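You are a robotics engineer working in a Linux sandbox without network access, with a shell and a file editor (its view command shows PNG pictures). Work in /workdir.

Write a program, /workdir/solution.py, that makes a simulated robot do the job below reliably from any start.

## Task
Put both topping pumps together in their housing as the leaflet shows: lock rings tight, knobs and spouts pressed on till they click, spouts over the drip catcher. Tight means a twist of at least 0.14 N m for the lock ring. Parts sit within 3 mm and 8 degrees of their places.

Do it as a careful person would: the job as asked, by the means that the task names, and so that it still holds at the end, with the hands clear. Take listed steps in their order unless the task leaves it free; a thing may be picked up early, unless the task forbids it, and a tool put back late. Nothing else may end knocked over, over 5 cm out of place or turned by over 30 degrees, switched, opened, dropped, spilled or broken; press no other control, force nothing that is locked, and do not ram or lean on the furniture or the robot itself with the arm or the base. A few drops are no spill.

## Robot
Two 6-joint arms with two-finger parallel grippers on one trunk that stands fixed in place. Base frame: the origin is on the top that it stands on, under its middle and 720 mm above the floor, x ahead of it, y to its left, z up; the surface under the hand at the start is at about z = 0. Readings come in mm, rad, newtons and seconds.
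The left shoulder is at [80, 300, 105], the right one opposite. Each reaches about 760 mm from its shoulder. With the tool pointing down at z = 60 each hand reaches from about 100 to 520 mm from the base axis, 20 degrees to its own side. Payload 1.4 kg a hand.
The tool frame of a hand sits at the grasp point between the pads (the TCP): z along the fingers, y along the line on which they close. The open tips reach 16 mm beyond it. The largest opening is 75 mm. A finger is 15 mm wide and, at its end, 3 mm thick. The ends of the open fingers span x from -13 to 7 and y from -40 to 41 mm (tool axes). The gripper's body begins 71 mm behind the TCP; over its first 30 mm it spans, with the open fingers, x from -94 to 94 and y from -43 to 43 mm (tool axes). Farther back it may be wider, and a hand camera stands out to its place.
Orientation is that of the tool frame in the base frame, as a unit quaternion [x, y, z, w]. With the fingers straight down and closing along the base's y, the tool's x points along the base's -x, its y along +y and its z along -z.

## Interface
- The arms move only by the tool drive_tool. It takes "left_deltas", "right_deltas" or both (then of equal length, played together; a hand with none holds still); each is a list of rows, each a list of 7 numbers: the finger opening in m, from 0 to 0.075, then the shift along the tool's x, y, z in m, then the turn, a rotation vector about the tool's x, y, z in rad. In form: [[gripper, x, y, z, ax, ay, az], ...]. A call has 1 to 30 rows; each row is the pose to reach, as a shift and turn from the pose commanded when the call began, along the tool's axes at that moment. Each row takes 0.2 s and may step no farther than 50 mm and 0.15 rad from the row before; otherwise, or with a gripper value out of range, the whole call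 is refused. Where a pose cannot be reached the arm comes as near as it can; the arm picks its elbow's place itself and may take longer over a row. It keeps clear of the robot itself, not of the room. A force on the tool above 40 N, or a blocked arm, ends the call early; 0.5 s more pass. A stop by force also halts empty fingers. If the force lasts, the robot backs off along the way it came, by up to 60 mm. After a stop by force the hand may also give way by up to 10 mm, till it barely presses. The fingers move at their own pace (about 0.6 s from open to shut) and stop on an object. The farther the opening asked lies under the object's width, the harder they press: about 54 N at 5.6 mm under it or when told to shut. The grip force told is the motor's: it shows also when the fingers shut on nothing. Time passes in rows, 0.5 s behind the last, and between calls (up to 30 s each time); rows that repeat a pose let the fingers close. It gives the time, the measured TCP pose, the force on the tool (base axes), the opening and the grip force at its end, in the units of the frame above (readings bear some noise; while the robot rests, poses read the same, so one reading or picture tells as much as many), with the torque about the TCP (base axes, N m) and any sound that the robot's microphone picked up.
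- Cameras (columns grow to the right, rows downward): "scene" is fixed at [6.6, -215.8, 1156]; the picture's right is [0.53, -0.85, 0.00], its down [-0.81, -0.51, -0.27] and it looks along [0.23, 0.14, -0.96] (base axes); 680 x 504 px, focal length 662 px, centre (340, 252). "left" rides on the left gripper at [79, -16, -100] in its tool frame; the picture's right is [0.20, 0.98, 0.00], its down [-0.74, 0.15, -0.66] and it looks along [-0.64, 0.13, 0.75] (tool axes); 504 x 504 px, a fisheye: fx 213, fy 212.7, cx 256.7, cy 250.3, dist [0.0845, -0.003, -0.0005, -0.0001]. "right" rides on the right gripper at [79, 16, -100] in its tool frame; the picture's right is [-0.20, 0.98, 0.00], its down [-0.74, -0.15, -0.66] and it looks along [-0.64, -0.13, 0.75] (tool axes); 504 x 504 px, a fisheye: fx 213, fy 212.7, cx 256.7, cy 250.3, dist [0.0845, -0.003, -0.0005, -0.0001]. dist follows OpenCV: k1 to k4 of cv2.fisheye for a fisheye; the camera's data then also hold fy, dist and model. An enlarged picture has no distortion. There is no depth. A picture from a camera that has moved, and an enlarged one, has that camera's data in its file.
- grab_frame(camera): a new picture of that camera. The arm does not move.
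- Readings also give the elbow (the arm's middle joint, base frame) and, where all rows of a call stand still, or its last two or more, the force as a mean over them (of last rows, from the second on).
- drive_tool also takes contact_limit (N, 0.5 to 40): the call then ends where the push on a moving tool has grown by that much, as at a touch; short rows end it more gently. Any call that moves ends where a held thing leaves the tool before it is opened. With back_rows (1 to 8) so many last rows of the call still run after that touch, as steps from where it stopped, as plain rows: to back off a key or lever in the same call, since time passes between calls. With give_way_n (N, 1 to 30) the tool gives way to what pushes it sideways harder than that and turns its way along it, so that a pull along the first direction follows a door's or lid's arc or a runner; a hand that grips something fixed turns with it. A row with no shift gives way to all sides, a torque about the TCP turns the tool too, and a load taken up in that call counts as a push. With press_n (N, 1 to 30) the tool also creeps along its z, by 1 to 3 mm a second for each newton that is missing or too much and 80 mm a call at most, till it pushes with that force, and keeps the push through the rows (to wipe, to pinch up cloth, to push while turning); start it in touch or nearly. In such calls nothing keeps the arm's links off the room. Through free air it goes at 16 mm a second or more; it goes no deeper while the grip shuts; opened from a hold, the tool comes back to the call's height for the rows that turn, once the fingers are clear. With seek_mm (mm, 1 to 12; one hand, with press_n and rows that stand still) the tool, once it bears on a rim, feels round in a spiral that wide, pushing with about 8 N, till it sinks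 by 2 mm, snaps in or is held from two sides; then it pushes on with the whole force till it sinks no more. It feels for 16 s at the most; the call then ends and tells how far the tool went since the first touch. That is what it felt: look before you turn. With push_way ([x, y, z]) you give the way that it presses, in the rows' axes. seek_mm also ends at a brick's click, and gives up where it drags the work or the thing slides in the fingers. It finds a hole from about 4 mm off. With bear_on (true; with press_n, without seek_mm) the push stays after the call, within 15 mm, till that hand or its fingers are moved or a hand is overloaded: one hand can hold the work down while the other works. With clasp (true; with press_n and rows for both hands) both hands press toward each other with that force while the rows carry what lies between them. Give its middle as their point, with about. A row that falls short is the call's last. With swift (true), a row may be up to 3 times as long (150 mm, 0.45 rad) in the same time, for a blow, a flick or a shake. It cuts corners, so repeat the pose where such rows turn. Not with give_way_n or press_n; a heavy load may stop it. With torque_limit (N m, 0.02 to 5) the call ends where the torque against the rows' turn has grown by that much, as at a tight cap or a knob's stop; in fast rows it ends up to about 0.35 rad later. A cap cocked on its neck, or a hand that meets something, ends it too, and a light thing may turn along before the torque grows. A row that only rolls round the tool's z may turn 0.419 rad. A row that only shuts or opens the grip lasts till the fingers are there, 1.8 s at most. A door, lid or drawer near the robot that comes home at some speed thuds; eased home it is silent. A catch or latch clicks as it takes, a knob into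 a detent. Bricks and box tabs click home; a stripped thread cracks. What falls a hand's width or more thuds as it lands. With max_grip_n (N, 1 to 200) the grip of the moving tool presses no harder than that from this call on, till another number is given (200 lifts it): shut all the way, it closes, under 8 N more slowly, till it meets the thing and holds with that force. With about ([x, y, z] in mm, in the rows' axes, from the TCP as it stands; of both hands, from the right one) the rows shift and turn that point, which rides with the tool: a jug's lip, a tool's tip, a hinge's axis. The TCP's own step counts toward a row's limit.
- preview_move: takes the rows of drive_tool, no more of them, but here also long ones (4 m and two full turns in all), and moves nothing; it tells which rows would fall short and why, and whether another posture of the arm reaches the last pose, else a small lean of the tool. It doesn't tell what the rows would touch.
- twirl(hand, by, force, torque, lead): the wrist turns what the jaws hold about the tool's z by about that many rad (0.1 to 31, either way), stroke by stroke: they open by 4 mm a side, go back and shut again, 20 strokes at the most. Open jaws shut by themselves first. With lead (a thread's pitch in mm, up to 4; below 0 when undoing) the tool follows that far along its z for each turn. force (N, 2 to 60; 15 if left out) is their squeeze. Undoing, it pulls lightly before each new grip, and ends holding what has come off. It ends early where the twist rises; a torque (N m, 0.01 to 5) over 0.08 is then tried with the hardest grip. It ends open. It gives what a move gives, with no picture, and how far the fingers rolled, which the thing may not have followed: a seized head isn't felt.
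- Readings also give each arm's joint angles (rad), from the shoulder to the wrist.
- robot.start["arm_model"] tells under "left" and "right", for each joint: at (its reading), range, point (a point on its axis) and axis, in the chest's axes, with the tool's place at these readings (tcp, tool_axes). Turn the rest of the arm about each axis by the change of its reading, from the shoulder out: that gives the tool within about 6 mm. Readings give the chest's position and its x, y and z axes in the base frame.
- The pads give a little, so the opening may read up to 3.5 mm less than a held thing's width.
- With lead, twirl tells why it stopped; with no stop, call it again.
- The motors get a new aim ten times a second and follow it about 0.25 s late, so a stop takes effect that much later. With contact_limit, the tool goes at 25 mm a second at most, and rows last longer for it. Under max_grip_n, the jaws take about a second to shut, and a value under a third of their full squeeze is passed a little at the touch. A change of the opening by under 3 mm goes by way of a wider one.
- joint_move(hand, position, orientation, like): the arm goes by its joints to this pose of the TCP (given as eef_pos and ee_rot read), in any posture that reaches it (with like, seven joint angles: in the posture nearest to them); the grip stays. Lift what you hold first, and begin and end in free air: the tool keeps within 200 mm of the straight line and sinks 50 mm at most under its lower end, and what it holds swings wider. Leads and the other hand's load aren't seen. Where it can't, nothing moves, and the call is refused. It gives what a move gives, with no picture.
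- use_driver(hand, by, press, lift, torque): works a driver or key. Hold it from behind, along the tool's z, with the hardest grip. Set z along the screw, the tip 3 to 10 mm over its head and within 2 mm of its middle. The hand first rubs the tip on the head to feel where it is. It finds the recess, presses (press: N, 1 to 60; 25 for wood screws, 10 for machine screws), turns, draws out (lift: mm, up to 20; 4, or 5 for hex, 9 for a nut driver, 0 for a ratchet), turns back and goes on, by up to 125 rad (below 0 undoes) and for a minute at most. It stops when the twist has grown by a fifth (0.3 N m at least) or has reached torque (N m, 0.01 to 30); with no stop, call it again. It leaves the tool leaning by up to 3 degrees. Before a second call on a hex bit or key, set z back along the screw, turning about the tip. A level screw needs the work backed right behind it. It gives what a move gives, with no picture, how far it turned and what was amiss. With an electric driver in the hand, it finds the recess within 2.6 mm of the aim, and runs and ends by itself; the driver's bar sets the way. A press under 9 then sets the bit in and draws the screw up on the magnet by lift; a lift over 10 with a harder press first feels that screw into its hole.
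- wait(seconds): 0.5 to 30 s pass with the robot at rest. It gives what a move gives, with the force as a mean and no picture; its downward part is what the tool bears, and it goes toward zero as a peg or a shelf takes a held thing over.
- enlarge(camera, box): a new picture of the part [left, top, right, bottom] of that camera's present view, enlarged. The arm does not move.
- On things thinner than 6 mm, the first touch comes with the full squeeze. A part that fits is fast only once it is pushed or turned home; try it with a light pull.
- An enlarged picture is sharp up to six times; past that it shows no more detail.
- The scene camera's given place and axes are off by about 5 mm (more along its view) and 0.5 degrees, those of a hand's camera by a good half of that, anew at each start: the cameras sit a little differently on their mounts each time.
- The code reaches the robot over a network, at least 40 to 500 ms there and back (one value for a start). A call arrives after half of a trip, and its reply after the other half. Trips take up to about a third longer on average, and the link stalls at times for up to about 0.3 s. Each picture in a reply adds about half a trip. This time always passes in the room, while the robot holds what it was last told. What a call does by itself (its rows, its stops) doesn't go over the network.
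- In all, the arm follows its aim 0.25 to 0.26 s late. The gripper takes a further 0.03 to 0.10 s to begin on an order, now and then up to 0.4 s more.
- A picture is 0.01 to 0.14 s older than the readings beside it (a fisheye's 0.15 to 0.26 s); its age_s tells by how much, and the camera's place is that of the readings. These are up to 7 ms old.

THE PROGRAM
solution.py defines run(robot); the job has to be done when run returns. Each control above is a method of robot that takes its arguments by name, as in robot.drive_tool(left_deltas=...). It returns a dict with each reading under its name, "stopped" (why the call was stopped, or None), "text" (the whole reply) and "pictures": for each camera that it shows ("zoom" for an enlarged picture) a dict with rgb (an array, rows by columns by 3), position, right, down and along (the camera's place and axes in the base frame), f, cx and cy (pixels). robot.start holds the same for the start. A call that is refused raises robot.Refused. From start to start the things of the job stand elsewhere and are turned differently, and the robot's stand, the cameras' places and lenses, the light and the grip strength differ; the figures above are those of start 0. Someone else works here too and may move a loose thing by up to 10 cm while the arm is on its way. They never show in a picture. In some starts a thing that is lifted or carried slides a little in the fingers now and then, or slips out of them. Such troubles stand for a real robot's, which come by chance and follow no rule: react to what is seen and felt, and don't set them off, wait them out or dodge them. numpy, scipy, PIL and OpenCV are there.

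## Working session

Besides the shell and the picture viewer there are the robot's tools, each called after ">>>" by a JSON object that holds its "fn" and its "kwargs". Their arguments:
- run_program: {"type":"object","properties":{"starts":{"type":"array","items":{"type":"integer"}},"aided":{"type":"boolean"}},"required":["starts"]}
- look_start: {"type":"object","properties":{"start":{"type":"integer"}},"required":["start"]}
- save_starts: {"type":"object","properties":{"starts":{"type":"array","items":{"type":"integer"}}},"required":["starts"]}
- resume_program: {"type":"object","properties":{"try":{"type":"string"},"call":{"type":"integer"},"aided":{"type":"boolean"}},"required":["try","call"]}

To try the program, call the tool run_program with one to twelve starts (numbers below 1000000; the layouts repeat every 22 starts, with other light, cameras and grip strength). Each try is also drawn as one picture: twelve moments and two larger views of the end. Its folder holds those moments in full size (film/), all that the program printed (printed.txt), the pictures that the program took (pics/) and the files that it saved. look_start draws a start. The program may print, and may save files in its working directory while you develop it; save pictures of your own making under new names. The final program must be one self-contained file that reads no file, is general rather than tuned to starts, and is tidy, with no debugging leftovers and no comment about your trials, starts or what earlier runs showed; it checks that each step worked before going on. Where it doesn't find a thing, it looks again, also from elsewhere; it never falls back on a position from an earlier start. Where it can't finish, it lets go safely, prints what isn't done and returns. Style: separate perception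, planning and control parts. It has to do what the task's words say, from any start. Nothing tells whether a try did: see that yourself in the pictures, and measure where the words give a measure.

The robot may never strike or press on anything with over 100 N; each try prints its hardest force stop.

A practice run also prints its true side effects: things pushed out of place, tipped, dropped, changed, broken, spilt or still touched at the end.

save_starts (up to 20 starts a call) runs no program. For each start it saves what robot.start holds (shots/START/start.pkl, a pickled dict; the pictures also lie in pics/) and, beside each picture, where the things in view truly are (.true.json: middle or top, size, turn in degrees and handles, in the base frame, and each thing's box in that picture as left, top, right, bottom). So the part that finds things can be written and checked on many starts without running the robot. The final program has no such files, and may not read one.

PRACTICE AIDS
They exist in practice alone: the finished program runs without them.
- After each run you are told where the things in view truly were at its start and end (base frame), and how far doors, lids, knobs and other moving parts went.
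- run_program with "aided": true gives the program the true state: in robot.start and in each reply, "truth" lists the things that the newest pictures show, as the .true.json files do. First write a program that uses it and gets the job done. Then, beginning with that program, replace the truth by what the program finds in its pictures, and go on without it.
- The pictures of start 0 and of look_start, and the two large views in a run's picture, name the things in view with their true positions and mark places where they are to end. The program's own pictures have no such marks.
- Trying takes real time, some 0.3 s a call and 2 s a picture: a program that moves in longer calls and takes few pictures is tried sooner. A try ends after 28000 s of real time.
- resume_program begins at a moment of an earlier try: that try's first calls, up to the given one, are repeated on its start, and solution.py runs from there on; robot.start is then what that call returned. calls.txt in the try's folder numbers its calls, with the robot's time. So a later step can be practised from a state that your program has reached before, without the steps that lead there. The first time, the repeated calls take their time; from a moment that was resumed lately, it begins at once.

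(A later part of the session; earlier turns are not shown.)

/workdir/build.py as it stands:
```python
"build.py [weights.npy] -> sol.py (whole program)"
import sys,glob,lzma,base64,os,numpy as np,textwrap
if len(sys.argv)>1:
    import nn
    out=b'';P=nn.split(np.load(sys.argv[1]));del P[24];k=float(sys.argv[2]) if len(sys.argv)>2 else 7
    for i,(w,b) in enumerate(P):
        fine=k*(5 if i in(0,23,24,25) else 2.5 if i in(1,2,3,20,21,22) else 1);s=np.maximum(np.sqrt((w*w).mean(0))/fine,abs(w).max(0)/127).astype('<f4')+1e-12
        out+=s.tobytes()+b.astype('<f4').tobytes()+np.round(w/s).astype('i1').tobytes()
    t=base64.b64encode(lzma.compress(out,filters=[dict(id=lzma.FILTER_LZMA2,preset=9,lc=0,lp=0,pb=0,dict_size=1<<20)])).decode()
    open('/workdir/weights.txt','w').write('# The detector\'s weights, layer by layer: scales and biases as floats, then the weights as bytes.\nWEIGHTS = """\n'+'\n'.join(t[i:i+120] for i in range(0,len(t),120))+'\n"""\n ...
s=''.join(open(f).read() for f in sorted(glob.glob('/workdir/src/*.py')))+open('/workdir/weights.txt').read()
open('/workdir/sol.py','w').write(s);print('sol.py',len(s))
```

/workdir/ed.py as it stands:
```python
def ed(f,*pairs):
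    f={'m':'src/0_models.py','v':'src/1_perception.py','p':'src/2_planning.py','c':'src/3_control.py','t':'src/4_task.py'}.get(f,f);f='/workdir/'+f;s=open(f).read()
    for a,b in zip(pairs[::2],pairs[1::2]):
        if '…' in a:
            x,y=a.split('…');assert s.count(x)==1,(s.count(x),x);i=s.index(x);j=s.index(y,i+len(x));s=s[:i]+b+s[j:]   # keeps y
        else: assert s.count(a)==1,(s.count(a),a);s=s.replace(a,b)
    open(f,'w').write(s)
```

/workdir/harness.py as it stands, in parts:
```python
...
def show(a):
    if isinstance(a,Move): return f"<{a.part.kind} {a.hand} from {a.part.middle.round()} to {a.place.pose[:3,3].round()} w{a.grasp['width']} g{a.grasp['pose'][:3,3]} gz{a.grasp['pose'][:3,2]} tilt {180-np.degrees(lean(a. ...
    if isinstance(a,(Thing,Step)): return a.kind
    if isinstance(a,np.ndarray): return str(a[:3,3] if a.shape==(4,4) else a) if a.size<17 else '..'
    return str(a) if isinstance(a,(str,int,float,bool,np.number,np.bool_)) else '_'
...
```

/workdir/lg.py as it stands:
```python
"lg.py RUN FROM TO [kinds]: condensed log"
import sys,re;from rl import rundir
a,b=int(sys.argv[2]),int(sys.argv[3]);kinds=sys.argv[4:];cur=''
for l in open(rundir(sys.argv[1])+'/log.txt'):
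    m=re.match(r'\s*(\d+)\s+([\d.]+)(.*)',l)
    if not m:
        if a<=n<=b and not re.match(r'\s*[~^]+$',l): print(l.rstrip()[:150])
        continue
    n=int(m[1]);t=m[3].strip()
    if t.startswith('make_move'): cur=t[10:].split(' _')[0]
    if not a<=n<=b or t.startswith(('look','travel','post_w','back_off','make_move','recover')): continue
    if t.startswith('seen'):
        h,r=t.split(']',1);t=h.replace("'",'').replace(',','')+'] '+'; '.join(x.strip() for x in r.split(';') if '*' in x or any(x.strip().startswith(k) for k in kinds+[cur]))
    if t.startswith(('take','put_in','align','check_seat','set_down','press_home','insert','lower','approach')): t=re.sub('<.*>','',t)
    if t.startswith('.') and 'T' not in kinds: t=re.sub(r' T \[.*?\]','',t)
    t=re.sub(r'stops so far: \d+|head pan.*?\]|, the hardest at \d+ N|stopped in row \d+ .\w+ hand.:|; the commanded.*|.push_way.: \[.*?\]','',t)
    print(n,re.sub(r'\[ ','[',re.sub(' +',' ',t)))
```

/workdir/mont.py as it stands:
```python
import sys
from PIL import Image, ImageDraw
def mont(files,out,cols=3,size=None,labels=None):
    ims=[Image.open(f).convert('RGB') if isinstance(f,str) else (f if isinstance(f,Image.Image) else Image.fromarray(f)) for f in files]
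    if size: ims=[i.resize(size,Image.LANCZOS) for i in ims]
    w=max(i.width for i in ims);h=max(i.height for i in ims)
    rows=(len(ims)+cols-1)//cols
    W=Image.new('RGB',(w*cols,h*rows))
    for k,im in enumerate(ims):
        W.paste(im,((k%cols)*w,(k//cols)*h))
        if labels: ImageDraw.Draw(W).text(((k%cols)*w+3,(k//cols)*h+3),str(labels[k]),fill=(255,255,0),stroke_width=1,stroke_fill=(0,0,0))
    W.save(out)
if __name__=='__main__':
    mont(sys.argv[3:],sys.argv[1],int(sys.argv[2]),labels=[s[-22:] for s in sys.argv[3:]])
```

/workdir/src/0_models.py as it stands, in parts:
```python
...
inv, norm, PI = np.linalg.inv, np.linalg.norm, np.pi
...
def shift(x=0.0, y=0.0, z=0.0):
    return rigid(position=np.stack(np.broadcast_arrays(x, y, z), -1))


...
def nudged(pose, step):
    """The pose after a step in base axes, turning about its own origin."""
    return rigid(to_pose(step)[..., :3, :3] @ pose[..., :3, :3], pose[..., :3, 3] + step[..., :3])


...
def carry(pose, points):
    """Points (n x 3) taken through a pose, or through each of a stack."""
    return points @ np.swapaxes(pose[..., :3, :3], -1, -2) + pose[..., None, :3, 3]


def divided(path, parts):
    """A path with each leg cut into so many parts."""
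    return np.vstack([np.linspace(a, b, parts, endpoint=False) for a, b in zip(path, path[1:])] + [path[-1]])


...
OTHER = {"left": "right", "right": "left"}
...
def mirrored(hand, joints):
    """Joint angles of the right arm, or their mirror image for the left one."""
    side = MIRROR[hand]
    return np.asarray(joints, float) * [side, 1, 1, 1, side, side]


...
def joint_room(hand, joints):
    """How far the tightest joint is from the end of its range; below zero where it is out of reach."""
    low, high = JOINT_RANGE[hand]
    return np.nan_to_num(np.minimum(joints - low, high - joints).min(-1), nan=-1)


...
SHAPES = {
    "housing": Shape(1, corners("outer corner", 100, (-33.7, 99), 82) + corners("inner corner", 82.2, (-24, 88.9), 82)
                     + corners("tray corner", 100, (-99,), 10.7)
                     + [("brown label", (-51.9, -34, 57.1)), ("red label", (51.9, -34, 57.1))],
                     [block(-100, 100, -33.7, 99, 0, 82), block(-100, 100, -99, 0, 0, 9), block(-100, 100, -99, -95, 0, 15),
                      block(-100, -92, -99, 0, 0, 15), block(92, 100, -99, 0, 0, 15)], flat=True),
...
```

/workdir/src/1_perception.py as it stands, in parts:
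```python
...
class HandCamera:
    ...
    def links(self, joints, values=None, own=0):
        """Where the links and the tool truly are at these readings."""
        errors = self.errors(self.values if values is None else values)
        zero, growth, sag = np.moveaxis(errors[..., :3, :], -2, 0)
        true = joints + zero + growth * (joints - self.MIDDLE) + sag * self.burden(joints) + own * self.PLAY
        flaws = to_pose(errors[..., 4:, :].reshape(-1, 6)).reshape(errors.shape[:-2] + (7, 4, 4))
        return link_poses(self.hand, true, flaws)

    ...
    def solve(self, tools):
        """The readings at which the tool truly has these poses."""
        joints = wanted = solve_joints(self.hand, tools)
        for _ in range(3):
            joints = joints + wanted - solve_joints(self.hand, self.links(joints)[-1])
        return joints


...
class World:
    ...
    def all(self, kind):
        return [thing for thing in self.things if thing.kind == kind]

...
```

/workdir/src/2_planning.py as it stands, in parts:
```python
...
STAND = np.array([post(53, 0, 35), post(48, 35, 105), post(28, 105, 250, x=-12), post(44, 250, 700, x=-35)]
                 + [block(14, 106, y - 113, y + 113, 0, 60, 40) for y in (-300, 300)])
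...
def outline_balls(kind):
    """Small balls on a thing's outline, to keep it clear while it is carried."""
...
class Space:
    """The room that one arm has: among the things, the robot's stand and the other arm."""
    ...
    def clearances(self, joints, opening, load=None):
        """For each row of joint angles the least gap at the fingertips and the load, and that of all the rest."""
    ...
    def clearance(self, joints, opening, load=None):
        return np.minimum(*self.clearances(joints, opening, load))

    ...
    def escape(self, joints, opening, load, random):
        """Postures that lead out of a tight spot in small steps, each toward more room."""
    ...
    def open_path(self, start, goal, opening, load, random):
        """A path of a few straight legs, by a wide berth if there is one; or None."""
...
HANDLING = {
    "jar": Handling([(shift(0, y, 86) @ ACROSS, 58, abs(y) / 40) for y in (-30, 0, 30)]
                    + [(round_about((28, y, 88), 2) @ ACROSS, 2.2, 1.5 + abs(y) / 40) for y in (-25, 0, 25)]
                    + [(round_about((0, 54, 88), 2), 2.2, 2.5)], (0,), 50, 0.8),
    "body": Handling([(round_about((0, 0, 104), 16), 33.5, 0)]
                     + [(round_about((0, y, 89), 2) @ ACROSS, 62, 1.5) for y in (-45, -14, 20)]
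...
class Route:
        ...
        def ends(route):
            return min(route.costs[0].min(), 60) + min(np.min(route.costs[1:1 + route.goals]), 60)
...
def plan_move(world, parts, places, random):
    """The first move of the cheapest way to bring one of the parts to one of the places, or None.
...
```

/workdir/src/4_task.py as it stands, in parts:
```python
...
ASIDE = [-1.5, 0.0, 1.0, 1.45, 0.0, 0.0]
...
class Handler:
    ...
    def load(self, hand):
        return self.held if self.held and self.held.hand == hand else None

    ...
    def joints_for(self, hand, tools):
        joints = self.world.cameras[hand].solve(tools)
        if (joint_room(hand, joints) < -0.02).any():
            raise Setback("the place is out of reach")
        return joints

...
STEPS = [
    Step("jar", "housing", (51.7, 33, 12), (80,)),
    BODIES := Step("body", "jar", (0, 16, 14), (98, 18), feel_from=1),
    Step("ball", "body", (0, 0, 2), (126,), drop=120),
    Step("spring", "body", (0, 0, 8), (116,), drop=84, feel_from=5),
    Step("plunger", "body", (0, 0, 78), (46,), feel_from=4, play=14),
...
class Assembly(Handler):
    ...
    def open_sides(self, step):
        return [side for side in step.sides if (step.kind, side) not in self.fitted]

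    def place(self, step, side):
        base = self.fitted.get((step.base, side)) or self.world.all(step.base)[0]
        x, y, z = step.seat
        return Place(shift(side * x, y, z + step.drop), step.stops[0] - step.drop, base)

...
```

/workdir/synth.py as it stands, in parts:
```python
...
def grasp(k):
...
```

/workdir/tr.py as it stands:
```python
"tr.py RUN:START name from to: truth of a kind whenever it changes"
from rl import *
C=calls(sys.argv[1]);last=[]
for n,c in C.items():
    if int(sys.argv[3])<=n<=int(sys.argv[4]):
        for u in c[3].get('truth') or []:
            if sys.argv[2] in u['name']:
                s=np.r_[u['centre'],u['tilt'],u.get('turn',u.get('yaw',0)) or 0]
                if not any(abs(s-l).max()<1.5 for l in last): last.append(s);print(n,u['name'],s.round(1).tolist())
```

```bash
cd /workdir; python3 lg.py 023:144 653 666 | cut -c1-260; python3 lg.py 023:144 672 700 | cut -c1-200; python3 tr.py 023:144 "drip catcher" 655 680;  python3 rl.py 023:144 665 -n -s=0.9
```

```text
653 seen [s14 r36 l25 l35] 
653 plan <catcher right from [270. -586. 8.] to [116. -136. 9.] w39.0 g[0. -4.1 22.8] gz[-0. -0.2 -1. ] tilt 10/10> 0.3s
654 . l 13 [188.9 54.8 137.2] F [-0.5 -0.6 0.5] w 34.6
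654 take 
654 approach 
655 . r 19 [260.9 -588. 75.7] F [-0.7 -0.4 1.1] w 50.0
656 seen [r5] 
657 . r 6 [262.5 -575.2 20.9] F [-1.2 -0.6 2.1] w 49.7
658 seen [r5] 
659 . r 3 [262.3 -575.3 21. ] F [0.1 0.9 0.6] w 49.7
660 seen [r5] 
661 . r 1 {'max_grip_n': 50} [263. -575.8 21.1] F [-0.7 0.8 1.2] w 38.2
662 . r 5 [264. -576.1 59.9] F [0. -0.7 -1.1] w 38.2
662 put_in catcher 0
663 . r 30 [208.1 -262. 263.5] F [-0.4 0.7 0.5] w 38.2
664 . r 30 [137.1 -137.7 218.5] F [-1.9 -8.3 15.1] w 38.2
665 . r 19 [137.1 -131. 219.3] F [-2.1 -3.8 6.3] w 38.3 the force on the tool passed its limit at 49 N (the readings are from after the stop)
665 SETBACK the force on the tool passed its limit at 49 N (the readings are from after the stop)
665 plan <catcher right from [270. -586. 8.] to [116. -136. 9.] w38.2 g[0. -5.2 24. ] gz[-0. -0.2 -1. ] tilt 10/10> 0.1s
665 put_in catcher 0
666 . r 20 [136. -125.6 219.4] F [-1.5 -2.5 5.7] w 38.3 the force on the tool passed its limit at 50 N (the readings are from after the stop)
666 SETBACK the force on the tool passed its limit at 50 N (the readings are from after the stop)
666 plan <catcher right from [270. -586. 8.] to [116. -136. 9.] w38.2 g[0. -5.2 24. ] gz[-0. -0.2 -1. ] tilt 10/10> 0.1s
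666 put_in catcher 0
672 . r 15 [137.6 -133.4 202.6] F [-0.5 -0.5 2.6] w 38.4 the force on the tool passed its limit at 49 N (the readings are from after the stop)
672 SETBACK the force on the tool passed its limit at 49 N (the readings are from after the stop)
672 SETBACK GIVEUP catcher
672 point_spout spout -1
672 inspect [146.8 -85.5 145.2]
673 . l 10 [234.6 4.4 241.5] F [0.1 0.7 -1.1] w 34.6 
677 seen [s7 r12 l17 l19] *catcher [0.6 1.8 0. ] 19/15; jar [-0.6 -6.3 -4.2] 0/9; body [0.8 -8.1 -4. ] 0/9; plunger [2. -18.5 -2.1] 0/9; ring [1.4 -15.9 -3.4] 0/9; red knob [2.6 -25.1 -1.5] 1/9; spout
677 inspect [147.4 -84. 144.9]
678 . l 9 [127.5 28.1 254.2] F [0.5 -0.6 1.3] w 34.6 
682 seen [s7 r12 l20 l25] *catcher [0.7 1.2 -0.1] 19/15; jar [-0.6 -5.2 -4.2] 0/8; body [0.7 -7. -4. ] 0/8; plunger [2. -18.5 -2.1] 0/9; ring [1.4 -15.9 -2.4] 0/8; red knob [2.6 -25. -1.5] 1/9; spout 
682 inspect [147.7 -83.8 145.6]
683 . l 18 [282.8 40.8 196.6] F [2.5 -1.1 0.1] w 34.6 
687 seen [s7 r13 l11 l33] *catcher [-0.1 1.6 -1.3] 18/15; jar [-0.6 -5. -4.3] 0/8; body [0.7 -6.8 -4. ] 0/8; plunger [2.1 -17.4 -2.1] 0/9; ring [1.3 -14.7 -2.3] 0/8; red knob [2.7 -23.9 -1.5] 1/9; spo
687 SETBACK the spout wasn't seen well
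687 point_spout spout -1
687 inspect [147.8 -83.8 146.3]
688 . l 7 [163.1 62.3 189.1] F [2. -2. 1.6] w 34.6 
692 seen [s7 r13 l16 l26] *catcher [0.4 1.2 -1.7] 17/15; jar [-0.6 -4.9 -4.3] 0/8; body [0.7 -6.7 -4.1] 0/8; plunger [2.1 -17.4 -2.1] 0/9; ring [1.3 -14.6 -2.5] 0/8; red knob [2.7 -23.9 -1.6] 1/9; spo
692 inspect [147.3 -84.9 145.5]
693 . l 6 [291.2 -25.1 173.9] F [-1.7 0. 0. ] w 34.6 
697 seen [s7 r12 l13 l32] *catcher [0.4 1.2 -1.7] 17/15; jar [-0.6 -4.9 -4.3] 0/8; body [0.6 -6.8 -4. ] 0/8; plunger [2.1 -17.3 -2.1] 0/8; ring [1.2 -14.5 -2.5] 0/8; red knob [2.7 -23.9 -1.6] 1/8; spo
697 inspect [147.6 -84.7 145.9]
698 . l 15 [132.6 -7.2 258.9] F [1.4 0.5 0.7] w 34.6 
655 drip catcher [269.0, -582.0, 10.0, 0.0, 168.0]
662 drip catcher [270.0, -582.0, 48.0, 1.0, 168.0]
663 drip catcher [210.0, -256.0, 256.0, 57.0, -46.0]
664 drip catcher [135.0, -142.0, 205.0, 39.0, 81.0]
665 drip catcher [135.0, -135.0, 205.0, 35.0, 84.0]
666 drip catcher [134.0, -131.0, 205.0, 32.0, 87.0]
667 drip catcher [134.0, -127.0, 204.0, 30.0, 89.0]
668 drip catcher [134.0, -129.0, 201.0, 26.0, 91.0]
669 drip catcher [134.0, -131.0, 196.0, 23.0, 92.0]
670 drip catcher [135.0, -134.0, 192.0, 19.0, 93.0]
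671 drip catcher [136.0, -138.0, 190.0, 17.0, 93.0]
672 drip catcher [138.0, -142.0, 188.0, 15.0, 94.0]
```

View /workdir/runs/023_start144/film.png

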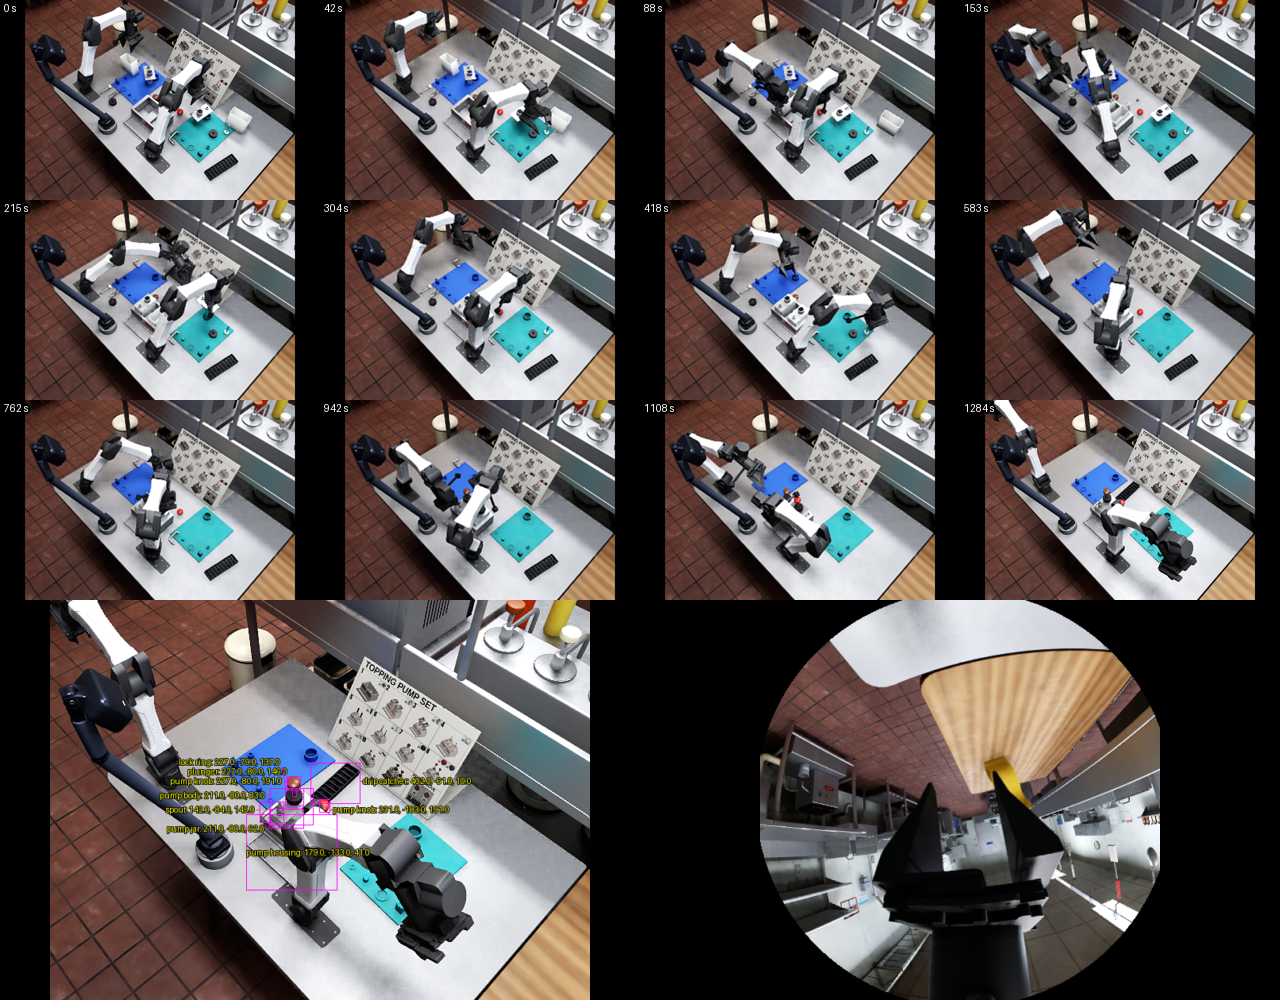

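```bash
cd /workdir; cat > e.py <<'EOF'
from ed import ed
ed('p','''    rims = SHAPES[kind].hull.reshape(-1, 2, 16, 3)[:, :, ::2]…def likeness''','''    rims = SHAPES[kind].hull.reshape(-1, 2, 16, 3)
    rims = np.concatenate(np.linspace(rims, np.roll(rims, 1, 2), 30), 2)
    points, kept = np.vstack([rims[:, 1], *np.linspace(rims[:, 0], rims[:, 1], 9)]).reshape(-1, 3), []
    while len(points):
        kept.append(points[0])
        points = points[norm(points - points[0], axis=1) > 7 + SHAPES[kind].radius / 20]
    return np.c_[kept, np.full(len(kept), 2.0)]


''')
EOF
cp sol.py sol_old.py; python3 e.py; python3 build.py ema_b.npy; cat > t_path.py <<'EOF'
import sys,time,numpy as np,harness,sol,sol_old
from sol import *
np.set_printoptions(suppress=True,precision=1,linewidth=200)
print({k:(len(sol_old.outline_balls(k)),len(outline_balls(k))) for k in HANDLING})
for ck in sys.argv[1:]:
  for seed in range(4):
    job=harness.load('runs/'+ck);job.random=np.random.default_rng(seed);w=job.world
    step=next(filter(job.open_sides,STEPS));parts=[p for p in w.all(step.kind) if not p.fitted]
    places={job.place(step,s):s for s in job.open_sides(step)}
    m=plan_move(w,parts,list(places),job.random);p=m.part
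    start=job.joints_for(m.hand,shift(z=45)@m.take);p.hand,p.in_hand,p.width=m.hand,inv(m.grasp['pose']),m.grasp['width']
    goal=job.joints_for(m.hand,shift(z=m.place.rise)@m.give)
    sp=Space(w,m.hand,[mirrored(OTHER[m.hand],ASIDE)]);t=time.process_time()
    path=sp.path(start,goal,p.width,p,job.random)
    print(harness.show(m),f'{time.process_time()-t:.1f}s',None if path is None else (len(path),sp.clearance(divided(path,20),p.width,p)[1:].reshape(-1,20).min(1)))
EOF
python3 t_path.py 023_start144/ck653.pkl
```

```text
sol.py 516767
{'jar': (50, 228), 'body': (29, 173), 'ball': (11, 15), 'spring': (20, 72), 'plunger': (8, 32), 'ring': (24, 48), 'brown knob': (24, 35), 'red knob': (24, 35), 'spout': (16, 45), 'catcher': (20, 126)}
<catcher right from [ 270. -586.    8.] to [ 116. -136.    9.] w39.0 g[ 0.  -4.1 22.8] gz[-0.  -0.2 -1. ] tilt 10/10> 1.5s (4, array([ 31. ,  22.3, -16. ]))
<catcher right from [ 270. -586.    8.] to [ 116. -136.    9.] w39.0 g[ 0.  -4.1 22.8] gz[-0.  -0.2 -1. ] tilt 10/10> 3.0s (4, array([ 29.6,  22.2, -15.2]))
<catcher right from [ 270. -586.    8.] to [ 116. -136.    9.] w39.0 g[ 0.  -4.1 22.8] gz[-0.  -0.2 -1. ] tilt 10/10> 1.8s (3, array([ 40. , -15.2]))
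<catcher right from [ 270. -586.    8.] to [ 116. -136.    9.] w39.0 g[ 0.  -4.1 22.8] gz[-0.  -0.2 -1. ] tilt 10/10> 2.5s (4, array([ 40. ,  24. , -15.5]))
```

```bash
cd /workdir; cat > e.py <<'EOF'
from ed import ed
ed('p','''        """Joint angles to pass from start to goal, or None."""
''','''        """Joint angles to pass from start to goal, or None. What an end seems to reach into counts as that much smaller."""
        balls = self.balls(np.array([start, goal]), opening, load)[:, :-2].reshape(-1, 4)
        depths = [(balls[:, 3] - solid_distance(carry(to_body, balls[:, :3]), solids)).max() for to_body, solids in self.bodies]
        self.bodies = [(to_body, shrunk(solids, max(0, depth + 1))) for (to_body, solids), depth in zip(self.bodies, depths)]
''','''STAND[i:j] - daring * (np.arange(7) > 2))''','''shrunk(STAND[i:j], daring))''')
ed('m','''def solid_distance(''','''def shrunk(solids, margin):
    return solids - margin * (np.arange(7) > 2)


def solid_distance(''')
EOF
python3 e.py; python3 build.py ema_b.npy; python3 t_path.py 023_start144/ck653.pkl
```

```text
sol.py 517237
{'jar': (50, 228), 'body': (29, 173), 'ball': (11, 15), 'spring': (20, 72), 'plunger': (8, 32), 'ring': (24, 48), 'brown knob': (24, 35), 'red knob': (24, 35), 'spout': (16, 45), 'catcher': (20, 126)}
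<catcher right from [ 270. -586.    8.] to [ 116. -136.    9.] w39.0 g[ 0.  -4.1 22.8] gz[-0.  -0.2 -1. ] tilt 10/10> 4.2s (18, array([34.5, 27.2, 19.6, 17.9, 16.8, 17.1, 19.9, 17.8, 18.1, 13.5,  7.3,  7.4,  5.9,  4.9, -0.3, -2.9,  0.9]))
<catcher right from [ 270. -586.    8.] to [ 116. -136.    9.] w39.0 g[ 0.  -4.1 22.8] gz[-0.  -0.2 -1. ] tilt 10/10> 4.4s (19, array([40. , 27.1, 20.3, 17. , 15.9, 15.1, 10.4,  9.5,  9.6,  4.6,  1.2,  1.6,  9.8,  8.4,  5.4,  0.6,  0.1, -5.1]))
<catcher right from [ 270. -586.    8.] to [ 116. -136.    9.] w39.0 g[ 0.  -4.1 22.8] gz[-0.  -0.2 -1. ] tilt 10/10> 2.8s (19, array([40. , 28.6, 23. , 23. , 20.9, 19.3, 19.7, 23.5, 19.8, 12.1, 12.2,  5.6,  2.8,  2.9,  2.9,  0.9,  0.1, -3.9]))
<catcher right from [ 270. -586.    8.] to [ 116. -136.    9.] w39.0 g[ 0.  -4.1 22.8] gz[-0.  -0.2 -1. ] tilt 10/10> 4.4s (18, array([40. , 19.1, 16.8, 16.8, 17.3, 19.9, 17. , 14.2,  1.7,  1.8,  8.8,  8.8,  8. ,  5.1,  1. , -2.3,  1.1]))
```

```bash
cd /workdir; cat >> t_path.py <<'EOF'
names=['trunk','footR','footL','shR','shL']+[t.kind for t in w.things if not t.hand]+['other']
G=shift(z=m.place.rise)@m.give
for dx,dz in [(0,0),(0,10),(0,20),(0,40),(-10,0),(-20,0),(-10,10),(-20,20),(-30,30),(-40,40),(-40,80),(-40,120),(-50,160)]:
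    q=sp.model.solve(shift(dx,0,dz)@G);B=sp.balls(q,p.width,p)[:-2]
    g=[(solid_distance(carry(a,B[:,:3]),s)-B[:,3]) for a,s in sp.bodies]
    o=np.argsort([x.min() for x in g])[:4]
    print(dx,dz,f'{joint_room(m.hand,q):.2f}',[(names[i],round(g[i].min()),int(B[g[i].argmin(),3])) for i in o],sp.clearances(q[None],p.width,p))
EOF
sed -i 's/for seed in range(4)/for seed in range(1)/' t_path.py; python3 t_path.py 023_start144/ck653.pkl | tail -13
```

```text
0 0 0.48 [('footR', 1, 2), ('spout', 5, 26), ('housing', 6, 2), ('spout', 9, 19)] (array([1.1]), array([4.7]))
0 10 0.45 [('footR', 1, 2), ('spout', 2, 19), ('spout', 4, 19), ('housing', 6, 2)] (array([1.1]), array([1.9]))
0 20 0.41 [('spout', -1, 19), ('spout', 0, 19), ('footR', 5, 2), ('housing', 6, 2)] (array([6.]), array([-1.4]))
0 40 0.33 [('spout', -1, 16), ('spout', 0, 19), ('housing', 6, 2), ('trunk', 9, 41)] (array([6.1]), array([-1.5]))
-10 0 0.49 [('footR', -9, 2), ('trunk', 1, 41), ('spout', 4, 26), ('housing', 10, 2)] (array([-8.7]), array([0.6]))
-20 0 0.49 [('footR', -15, 2), ('trunk', -5, 41), ('spout', 4, 26), ('housing', 10, 2)] (array([-14.7]), array([-4.9]))
-10 10 0.45 [('footR', -6, 2), ('trunk', 1, 41), ('spout', 5, 26), ('spout', 8, 19)] (array([-4.7]), array([0.6]))
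-20 20 0.40 [('trunk', -5, 41), ('footR', 2, 2), ('spout', 9, 26), ('spout', 14, 19)] (array([3.7]), array([-4.8]))
-30 30 0.35 [('trunk', -10, 41), ('footR', 11, 2), ('spout', 15, 26), ('shR', 16, 2)] (array([12.8]), array([-10.1]))
-40 40 0.31 [('trunk', -18, 41), ('shR', 16, 2), ('footR', 21, 2), ('spout', 22, 26)] (array([15.8]), array([-18.1]))
-40 80 0.14 [('trunk', -20, 41), ('shR', 16, 2), ('spout', 20, 2), ('spout', 22, 2)] (array([15.8]), array([-20.1]))
-40 120 -0.01 [('trunk', -20, 41), ('spout', 6, 2), ('spout', 8, 2), ('shR', 16, 2)] (array([5.9]), array([-20.1]))
-50 160 -0.16 [('trunk', -21, 41), ('spout', 26, 2), ('spout', 27, 2), ('shR', 32, 2)] (array([27.4]), array([-20.8]))
```

```bash
cd /workdir; cat > e.py <<'EOF'
from ed import ed
ed('p','''        if (path := self.open_path(start, goal, opening, load, random)) is not None:…    def escape''','''        if (path := self.open_path(start, goal, opening, load, random)) is None:
            leaving, entering = [self.escape(end, opening, load, random) for end in (start, goal)]
            if (path := self.open_path(leaving[-1], entering[-1], opening, load, random)) is not None:
                return self.eased(np.vstack([*leaving, *path[1:-1], *entering[::-1]]), opening, load, random)
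        return path

    def eased(self, path, opening, load, random):
        """The path drawn taut, and away from what is nearest to it."""
        for i in np.tile(np.arange(1, len(path) - 1), 8):
            steps = random.normal(size=(12, 6)) * np.outer(np.linspace(0, 1, 12), np.repeat([4, 0.02], 3))
            tries = self.model.solve(nudged(self.model.links(path[i])[-1], steps))
            tries = tries[joint_room(self.hand, tries) > min(0.05, joint_room(self.hand, path[i])) - 0.005]
            tries = np.vstack([tries, path[i - 1:i + 2].mean(0)])
            legs = np.array([tries, (tries + path[i - 1]) / 2, (tries + path[i + 1]) / 2])
            gaps = self.clearance(legs.reshape(-1, 6), opening, load).reshape(3, -1)
            path[i] = tries[np.argmin(np.exp(-gaps / 4).sum(0) + 2 * norm(legs - tries, axis=2).clip(0, 0.2).sum(0))]
        return path

''')
EOF
python3 e.py; python3 build.py ema_b.npy; sed -i 's/for seed in range(1)/for seed in range(5)/; /^names=/,$d' t_path.py; python3 t_path.py 023_start144/ck653.pkl | cut -c110-
```

```text
sol.py 518132
48), 'brown knob': (24, 35), 'red knob': (24, 35), 'spout': (16, 45), 'catcher': (20, 126)}
t 10/10> 4.6s (18, array([40. , 24.9, 23.5, 22.6, 22.4, 22.4, 21.9, 21.2, 19.8, 16.8, 15. , 13. , 10.6,  8.3,  6.8,  3. ,  1.1]))
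t 10/10> 5.0s (19, array([40. , 27.9, 24.7, 22.9, 21.5, 21.5, 22. , 21.2, 18.6, 16.3, 15.8, 15.3, 14.3, 11.6,  9.5,  7.6,  3.5,  1.1]))
t 10/10> 3.7s (19, array([40. , 30.8, 30.9, 30.7, 28.1, 25.9, 24.9, 24.1, 23.4, 20.9, 18.4, 15.6, 13. , 11. ,  7.8,  6.1,  3.1,  1.1]))
t 10/10> 5.2s (18, array([40. , 21.5, 22.3, 22.3, 22.3, 23.3, 23.6, 21.8, 20.3, 19.4, 14.8, 13.1, 11. ,  8.4,  5.7,  1.6,  1.1]))
t 10/10> 5.3s (19, array([40. , 30. , 24.3, 24.3, 24.6, 23.7, 22.2, 19.6, 18.3, 16.5, 15.4, 12.7, 11.4, 10. ,  7.6,  6.1,  4.3,  1.1]))
```

```bash
cd /workdir; cat > e.py <<'EOF'
from ed import ed
ed('p','''        if (path := self.open_path(start, goal, opening, load, random)) is None:''','''        if (path := self.open_path(start, goal, opening, load, random, PATH_SEARCHES[:2])) is None:''',
'''self.open_path(leaving[-1], entering[-1], opening, load, random))''','''self.open_path(leaving[-1], entering[-1], opening, load, random, PATH_SEARCHES))''',
'''def open_path(self, start, goal, opening, load, random):''','''def open_path(self, start, goal, opening, load, random, searches):''',
'''in ((60, 0.25, 25, 0.25), (150, 0.5, 20, 0.15), (300, 0.9, 14, 0.04)):''','''in searches:''',
'''ARC_STEP = PI / 24
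''','''ARC_STEP = PI / 24
# Ever wider searches for a path: how many postures, how far flung, the berth, and how fast that grows from the ends.
PATH_SEARCHES = ((60, 0.25, 25, 0.25), (150, 0.5, 20, 0.15), (300, 0.9, 14, 0.06))
''')
EOF
python3 e.py; python3 build.py ema_b.npy; python3 lg.py 023:153 199 226 | cut -c1-250; python3 tr.py 023:153 "valve ball" 199 230; python3 rl.py 023:153 204 205 207 220 222 -n -s=0.8
```

```text
sol.py 518319
199 seen [s2 r13 l22] ring [-0.4 -2.8 1.1] 5/0; catcher [-0.4 -2.9 -1.5] 0/0
199 -> make_move False
199 plan <ball left from [61. 182. 7.] to [368. 116. 148.] w16.0 g[-0. 0. 21.3] gz[0. 0. -1.] tilt 33/22> 3.6s
199 -> travel False
199 -> travel False
199 -> travel False
199 -> travel False
199 -> travel False
199 take 
199 approach 
200 . l 16 [79.5 149.5 69.7] F [0.3 0.5 -0.9] w 44.8
201 seen [l19] catcher [-0.4 -2.9 -1.5] 0/0
202 . l 6 [71.2 176.2 27.1] F [0.8 -4.5 5.5] w 42.5
203 seen [l10] catcher [-0.4 -2.9 -1.6] 0/0
204 . l 3 [70.8 176.4 26.8] F [0.9 -6.5 8.4] w 42.5
205 seen [l11] catcher [-0.4 -2.9 -1.6] 0/0
206 . l 3 [70.7 176.7 26.7] F [1.6 -8.3 10.3] w 42.5
207 seen [l11] catcher [-0.4 -2.9 -1.5] 0/0
208 . l 3 [71.2 176.4 27. ] F [0.2 -2.2 4.2] w 42.5
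211 seen [s2 r0 l11] catcher [-0.4 -2.9 -1.6] 0/0
211 SETBACK the fingers didn't get round the ball
212 . l 3 [70. 176.6 27.9] F [-0.7 1.8 1.7] w 42.5
212 plan <ball right from [62. 182. 8.] to [368. 116. 148.] w16.0 g[-0. 0. 21.3] gz[0. 0. -1.] tilt 50/33> 5.6s
213 . l 25 [362.1 304.9 229.3] F [0.9 -0.2 0.7] w 42.5
213 take 
213 approach 
213 -> travel False
214 . l 19 [83. 613. 337.6] F [-0.4 -1.3 -2.1] w 42.5
214 -> travel False
214 SETBACK there is no clear way
214 plan <ball left from [62. 182. 8.] to [368. 116. 148.] w16.0 g[-0. 0. 21.3] gz[0. 0. -1.] tilt 33/22> 9.7s
214 -> travel False
215 . r 30 [345. -46.3 324.4] F [1.9 -0.2 2.9] w 43.5
215 take 
215 approach 
216 . l 30 [79.2 149.5 70.2] F [0.5 2.7 -0.3] w 42.5
217 seen [l21] catcher [-0.4 -2.9 -1.6] 0/0
218 . l 6 [69.6 177.6 27.3] F [0.8 -3.3 3.6] w 42.5
219 seen [l11] catcher [-0.4 -2.9 -1.6] 0/0
220 . l 3 [69.4 177.7 27.1] F [0.9 -3.5 4.7] w 42.5
221 seen [l11] ring [-0.3 -2.8 1.1] 5/0; catcher [-0.4 -2.9 -1.6] 0/0
222 . l 1 {'max_grip_n': 20} [69.4 182.7 25. ] F [1.2 -2.2 3.5] w 14.6
223 . l 4 [68.8 185.5 25. ] F [0.2 -0.9 2.1] w 14.6 left hand out of reach, approached as far as the arm can: row 2 (row 2: the arm would meet the robot's body; short by 8.0 mm and 0.0 rad)
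223 SETBACK the arm fell short
224 . l 6 [68.8 185.5 25. ] F [0.9 -1.4 2.3] w 14.6 left hand out of reach, approached as far as the arm can: row 1 (row 1: the arm would meet the robot's body; short by 7.0 mm and 0.0 rad)
224 SETBACK the arm fell short
225 . l 6 [68.8 185.5 25. ] F [1.1 -1.2 2.3] w 14.6 left hand out of reach, approached as far as the arm can: row 1 (row 1: the arm would meet the robot's body; short by 7.0 mm and 0.0 rad)
225 SETBACK the arm fell short
226 . l 6 [68.8 185.5 25. ] F [0.5 -2.2 2.9] w 14.6 left hand out of reach, approached as far as the arm can: row 1 (row 1: the arm would meet the robot's body; short by 8.0 mm and 0.0 rad)
226 SETBACK the arm fell short
199 valve ball [366.0, 220.0, 36.0, 94.0, 89.0]
199 valve ball [62.0, 180.0, 8.0, 0.0, 55.0]
222 valve ball [63.0, 183.0, 8.0, 12.0, 55.0]
223 valve ball [63.0, 186.0, 8.0, 12.0, 55.0]
229 valve ball [154.0, 90.0, 47.0, 36.0, -12.0]
```

View /tmp/m.png

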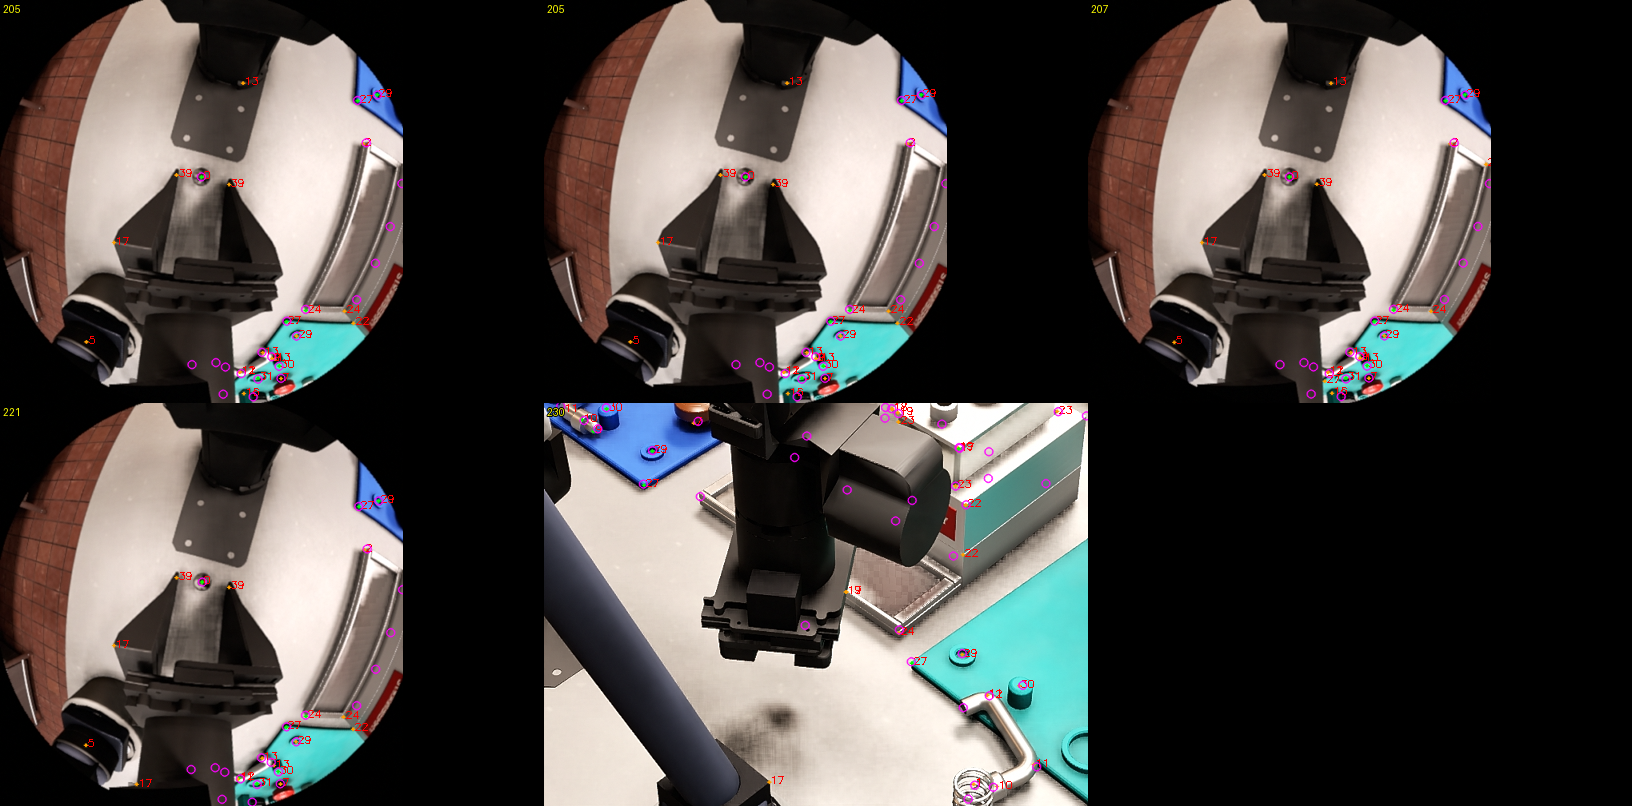

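```bash
cd /workdir; python3 lg.py 023:151 904 925 | cut -c1-250; python3 tr.py 023:151 "spout" 0 40 | head; python3 tr.py 023:151 "spout" 900 1700 | head -20; python3 crop.py 023:151 spout 907 908 909 910 911 912 913 914 915 918 919 920 2>&1 | tail -1
```

```text
904 seen [s2 r18 l1 l22] catcher [-0.9 -3.6 -1.9] 0/0
904 plan <spout right from [479. -49. 41.] to [452. -224. 117.] w12.0 g[-0.8 -19.2 49.7] gz[0.4 0.6 -0.7] tilt 41/46> 1.9s
905 . l 24 [433.1 -77.7 383.5] F [-0.3 1. 0. ] w 34.6
905 take 
905 approach 
905 -> travel False
906 . l 23 [82.1 610.3 337.6] F [0.6 1.2 2.2] w 34.6
907 . r 30 [453.6 -25.2 99. ] F [0. 1.1 1. ] w 34.7
908 seen [r9] catcher [-0.9 -3.6 -1.9] 0/0; spout [19.1 -15.3 22.9] 48/17
911 seen [s21 r6 r9] catcher [-0.6 -3.6 -1.9] 0/0; spout [19. -17.1 22.6] 48/17
912 . r 7 [485.7 -37.4 56.7] F [0.8 1. 0.8] w 34.7
913 . r 6 [448.9 -31.5 85.4] F [0. -2.4 -0.3] w 34.7
915 seen [s15 r9] catcher [-0.5 -3.6 -1.9] 0/0
915 SETBACK the fingers didn't get round the spout
915 plan <spout right from [528. -65. 24.] to [305. -557. 10.] w12.0 g[2.2 -26.8 56.9] gz[-0.2 0.7 -0.7] tilt 49/47> 2.3s
915 take 
915 approach 
916 . r 15 [491.7 -44.3 84.9] F [0.4 -0.7 0.3] w 34.7
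917 seen [r4] catcher [-0.5 -3.6 -1.9] 0/0
920 seen [s18 r3 r4] catcher [-0.5 -3.7 -1.9] 0/0
920 inspect [516.2 -96.6 8.7]
921 . r 15 [494.9 -51.3 196. ] F [0.9 0.7 0.9] w 34.7
924 seen [s23 r4 r13] catcher [-0.5 -3.7 -1.9] 0/0
924 inspect [514.7 -95. 8.7]
925 . l 20 [524.3 107.1 131.7] F [0.1 1. -0.8] w 34.6
0 spout [449.0, -36.0, 18.0, 18.0, -110.0]
0 spout [197.0, -310.0, 8.0, 96.0, -84.0]
900 spout [449.0, -37.0, 18.0, 17.0, -108.0]
912 spout [458.0, -53.0, 22.0, 37.0, -113.0]
913 spout [455.0, -54.0, 21.0, 20.0, -119.0]
971 spout [339.0, -269.0, 145.0, 0.0, 6.0]
1679 spout [468.0, -74.0, 22.0, 22.0, -140.0]
1680 spout [466.0, -67.0, 22.0, 30.0, -144.0]
1685 spout [471.0, -62.0, 22.0, 34.0, -141.0]
1690 spout [474.0, -67.0, 28.0, 92.0, 120.0]
KeyError: 907
```

```bash
cd /workdir; python3 rl.py 023:151 908 909 910 921 923 926 -s=0.9 2>&1 | tail -1
```

```text
(no output)
```

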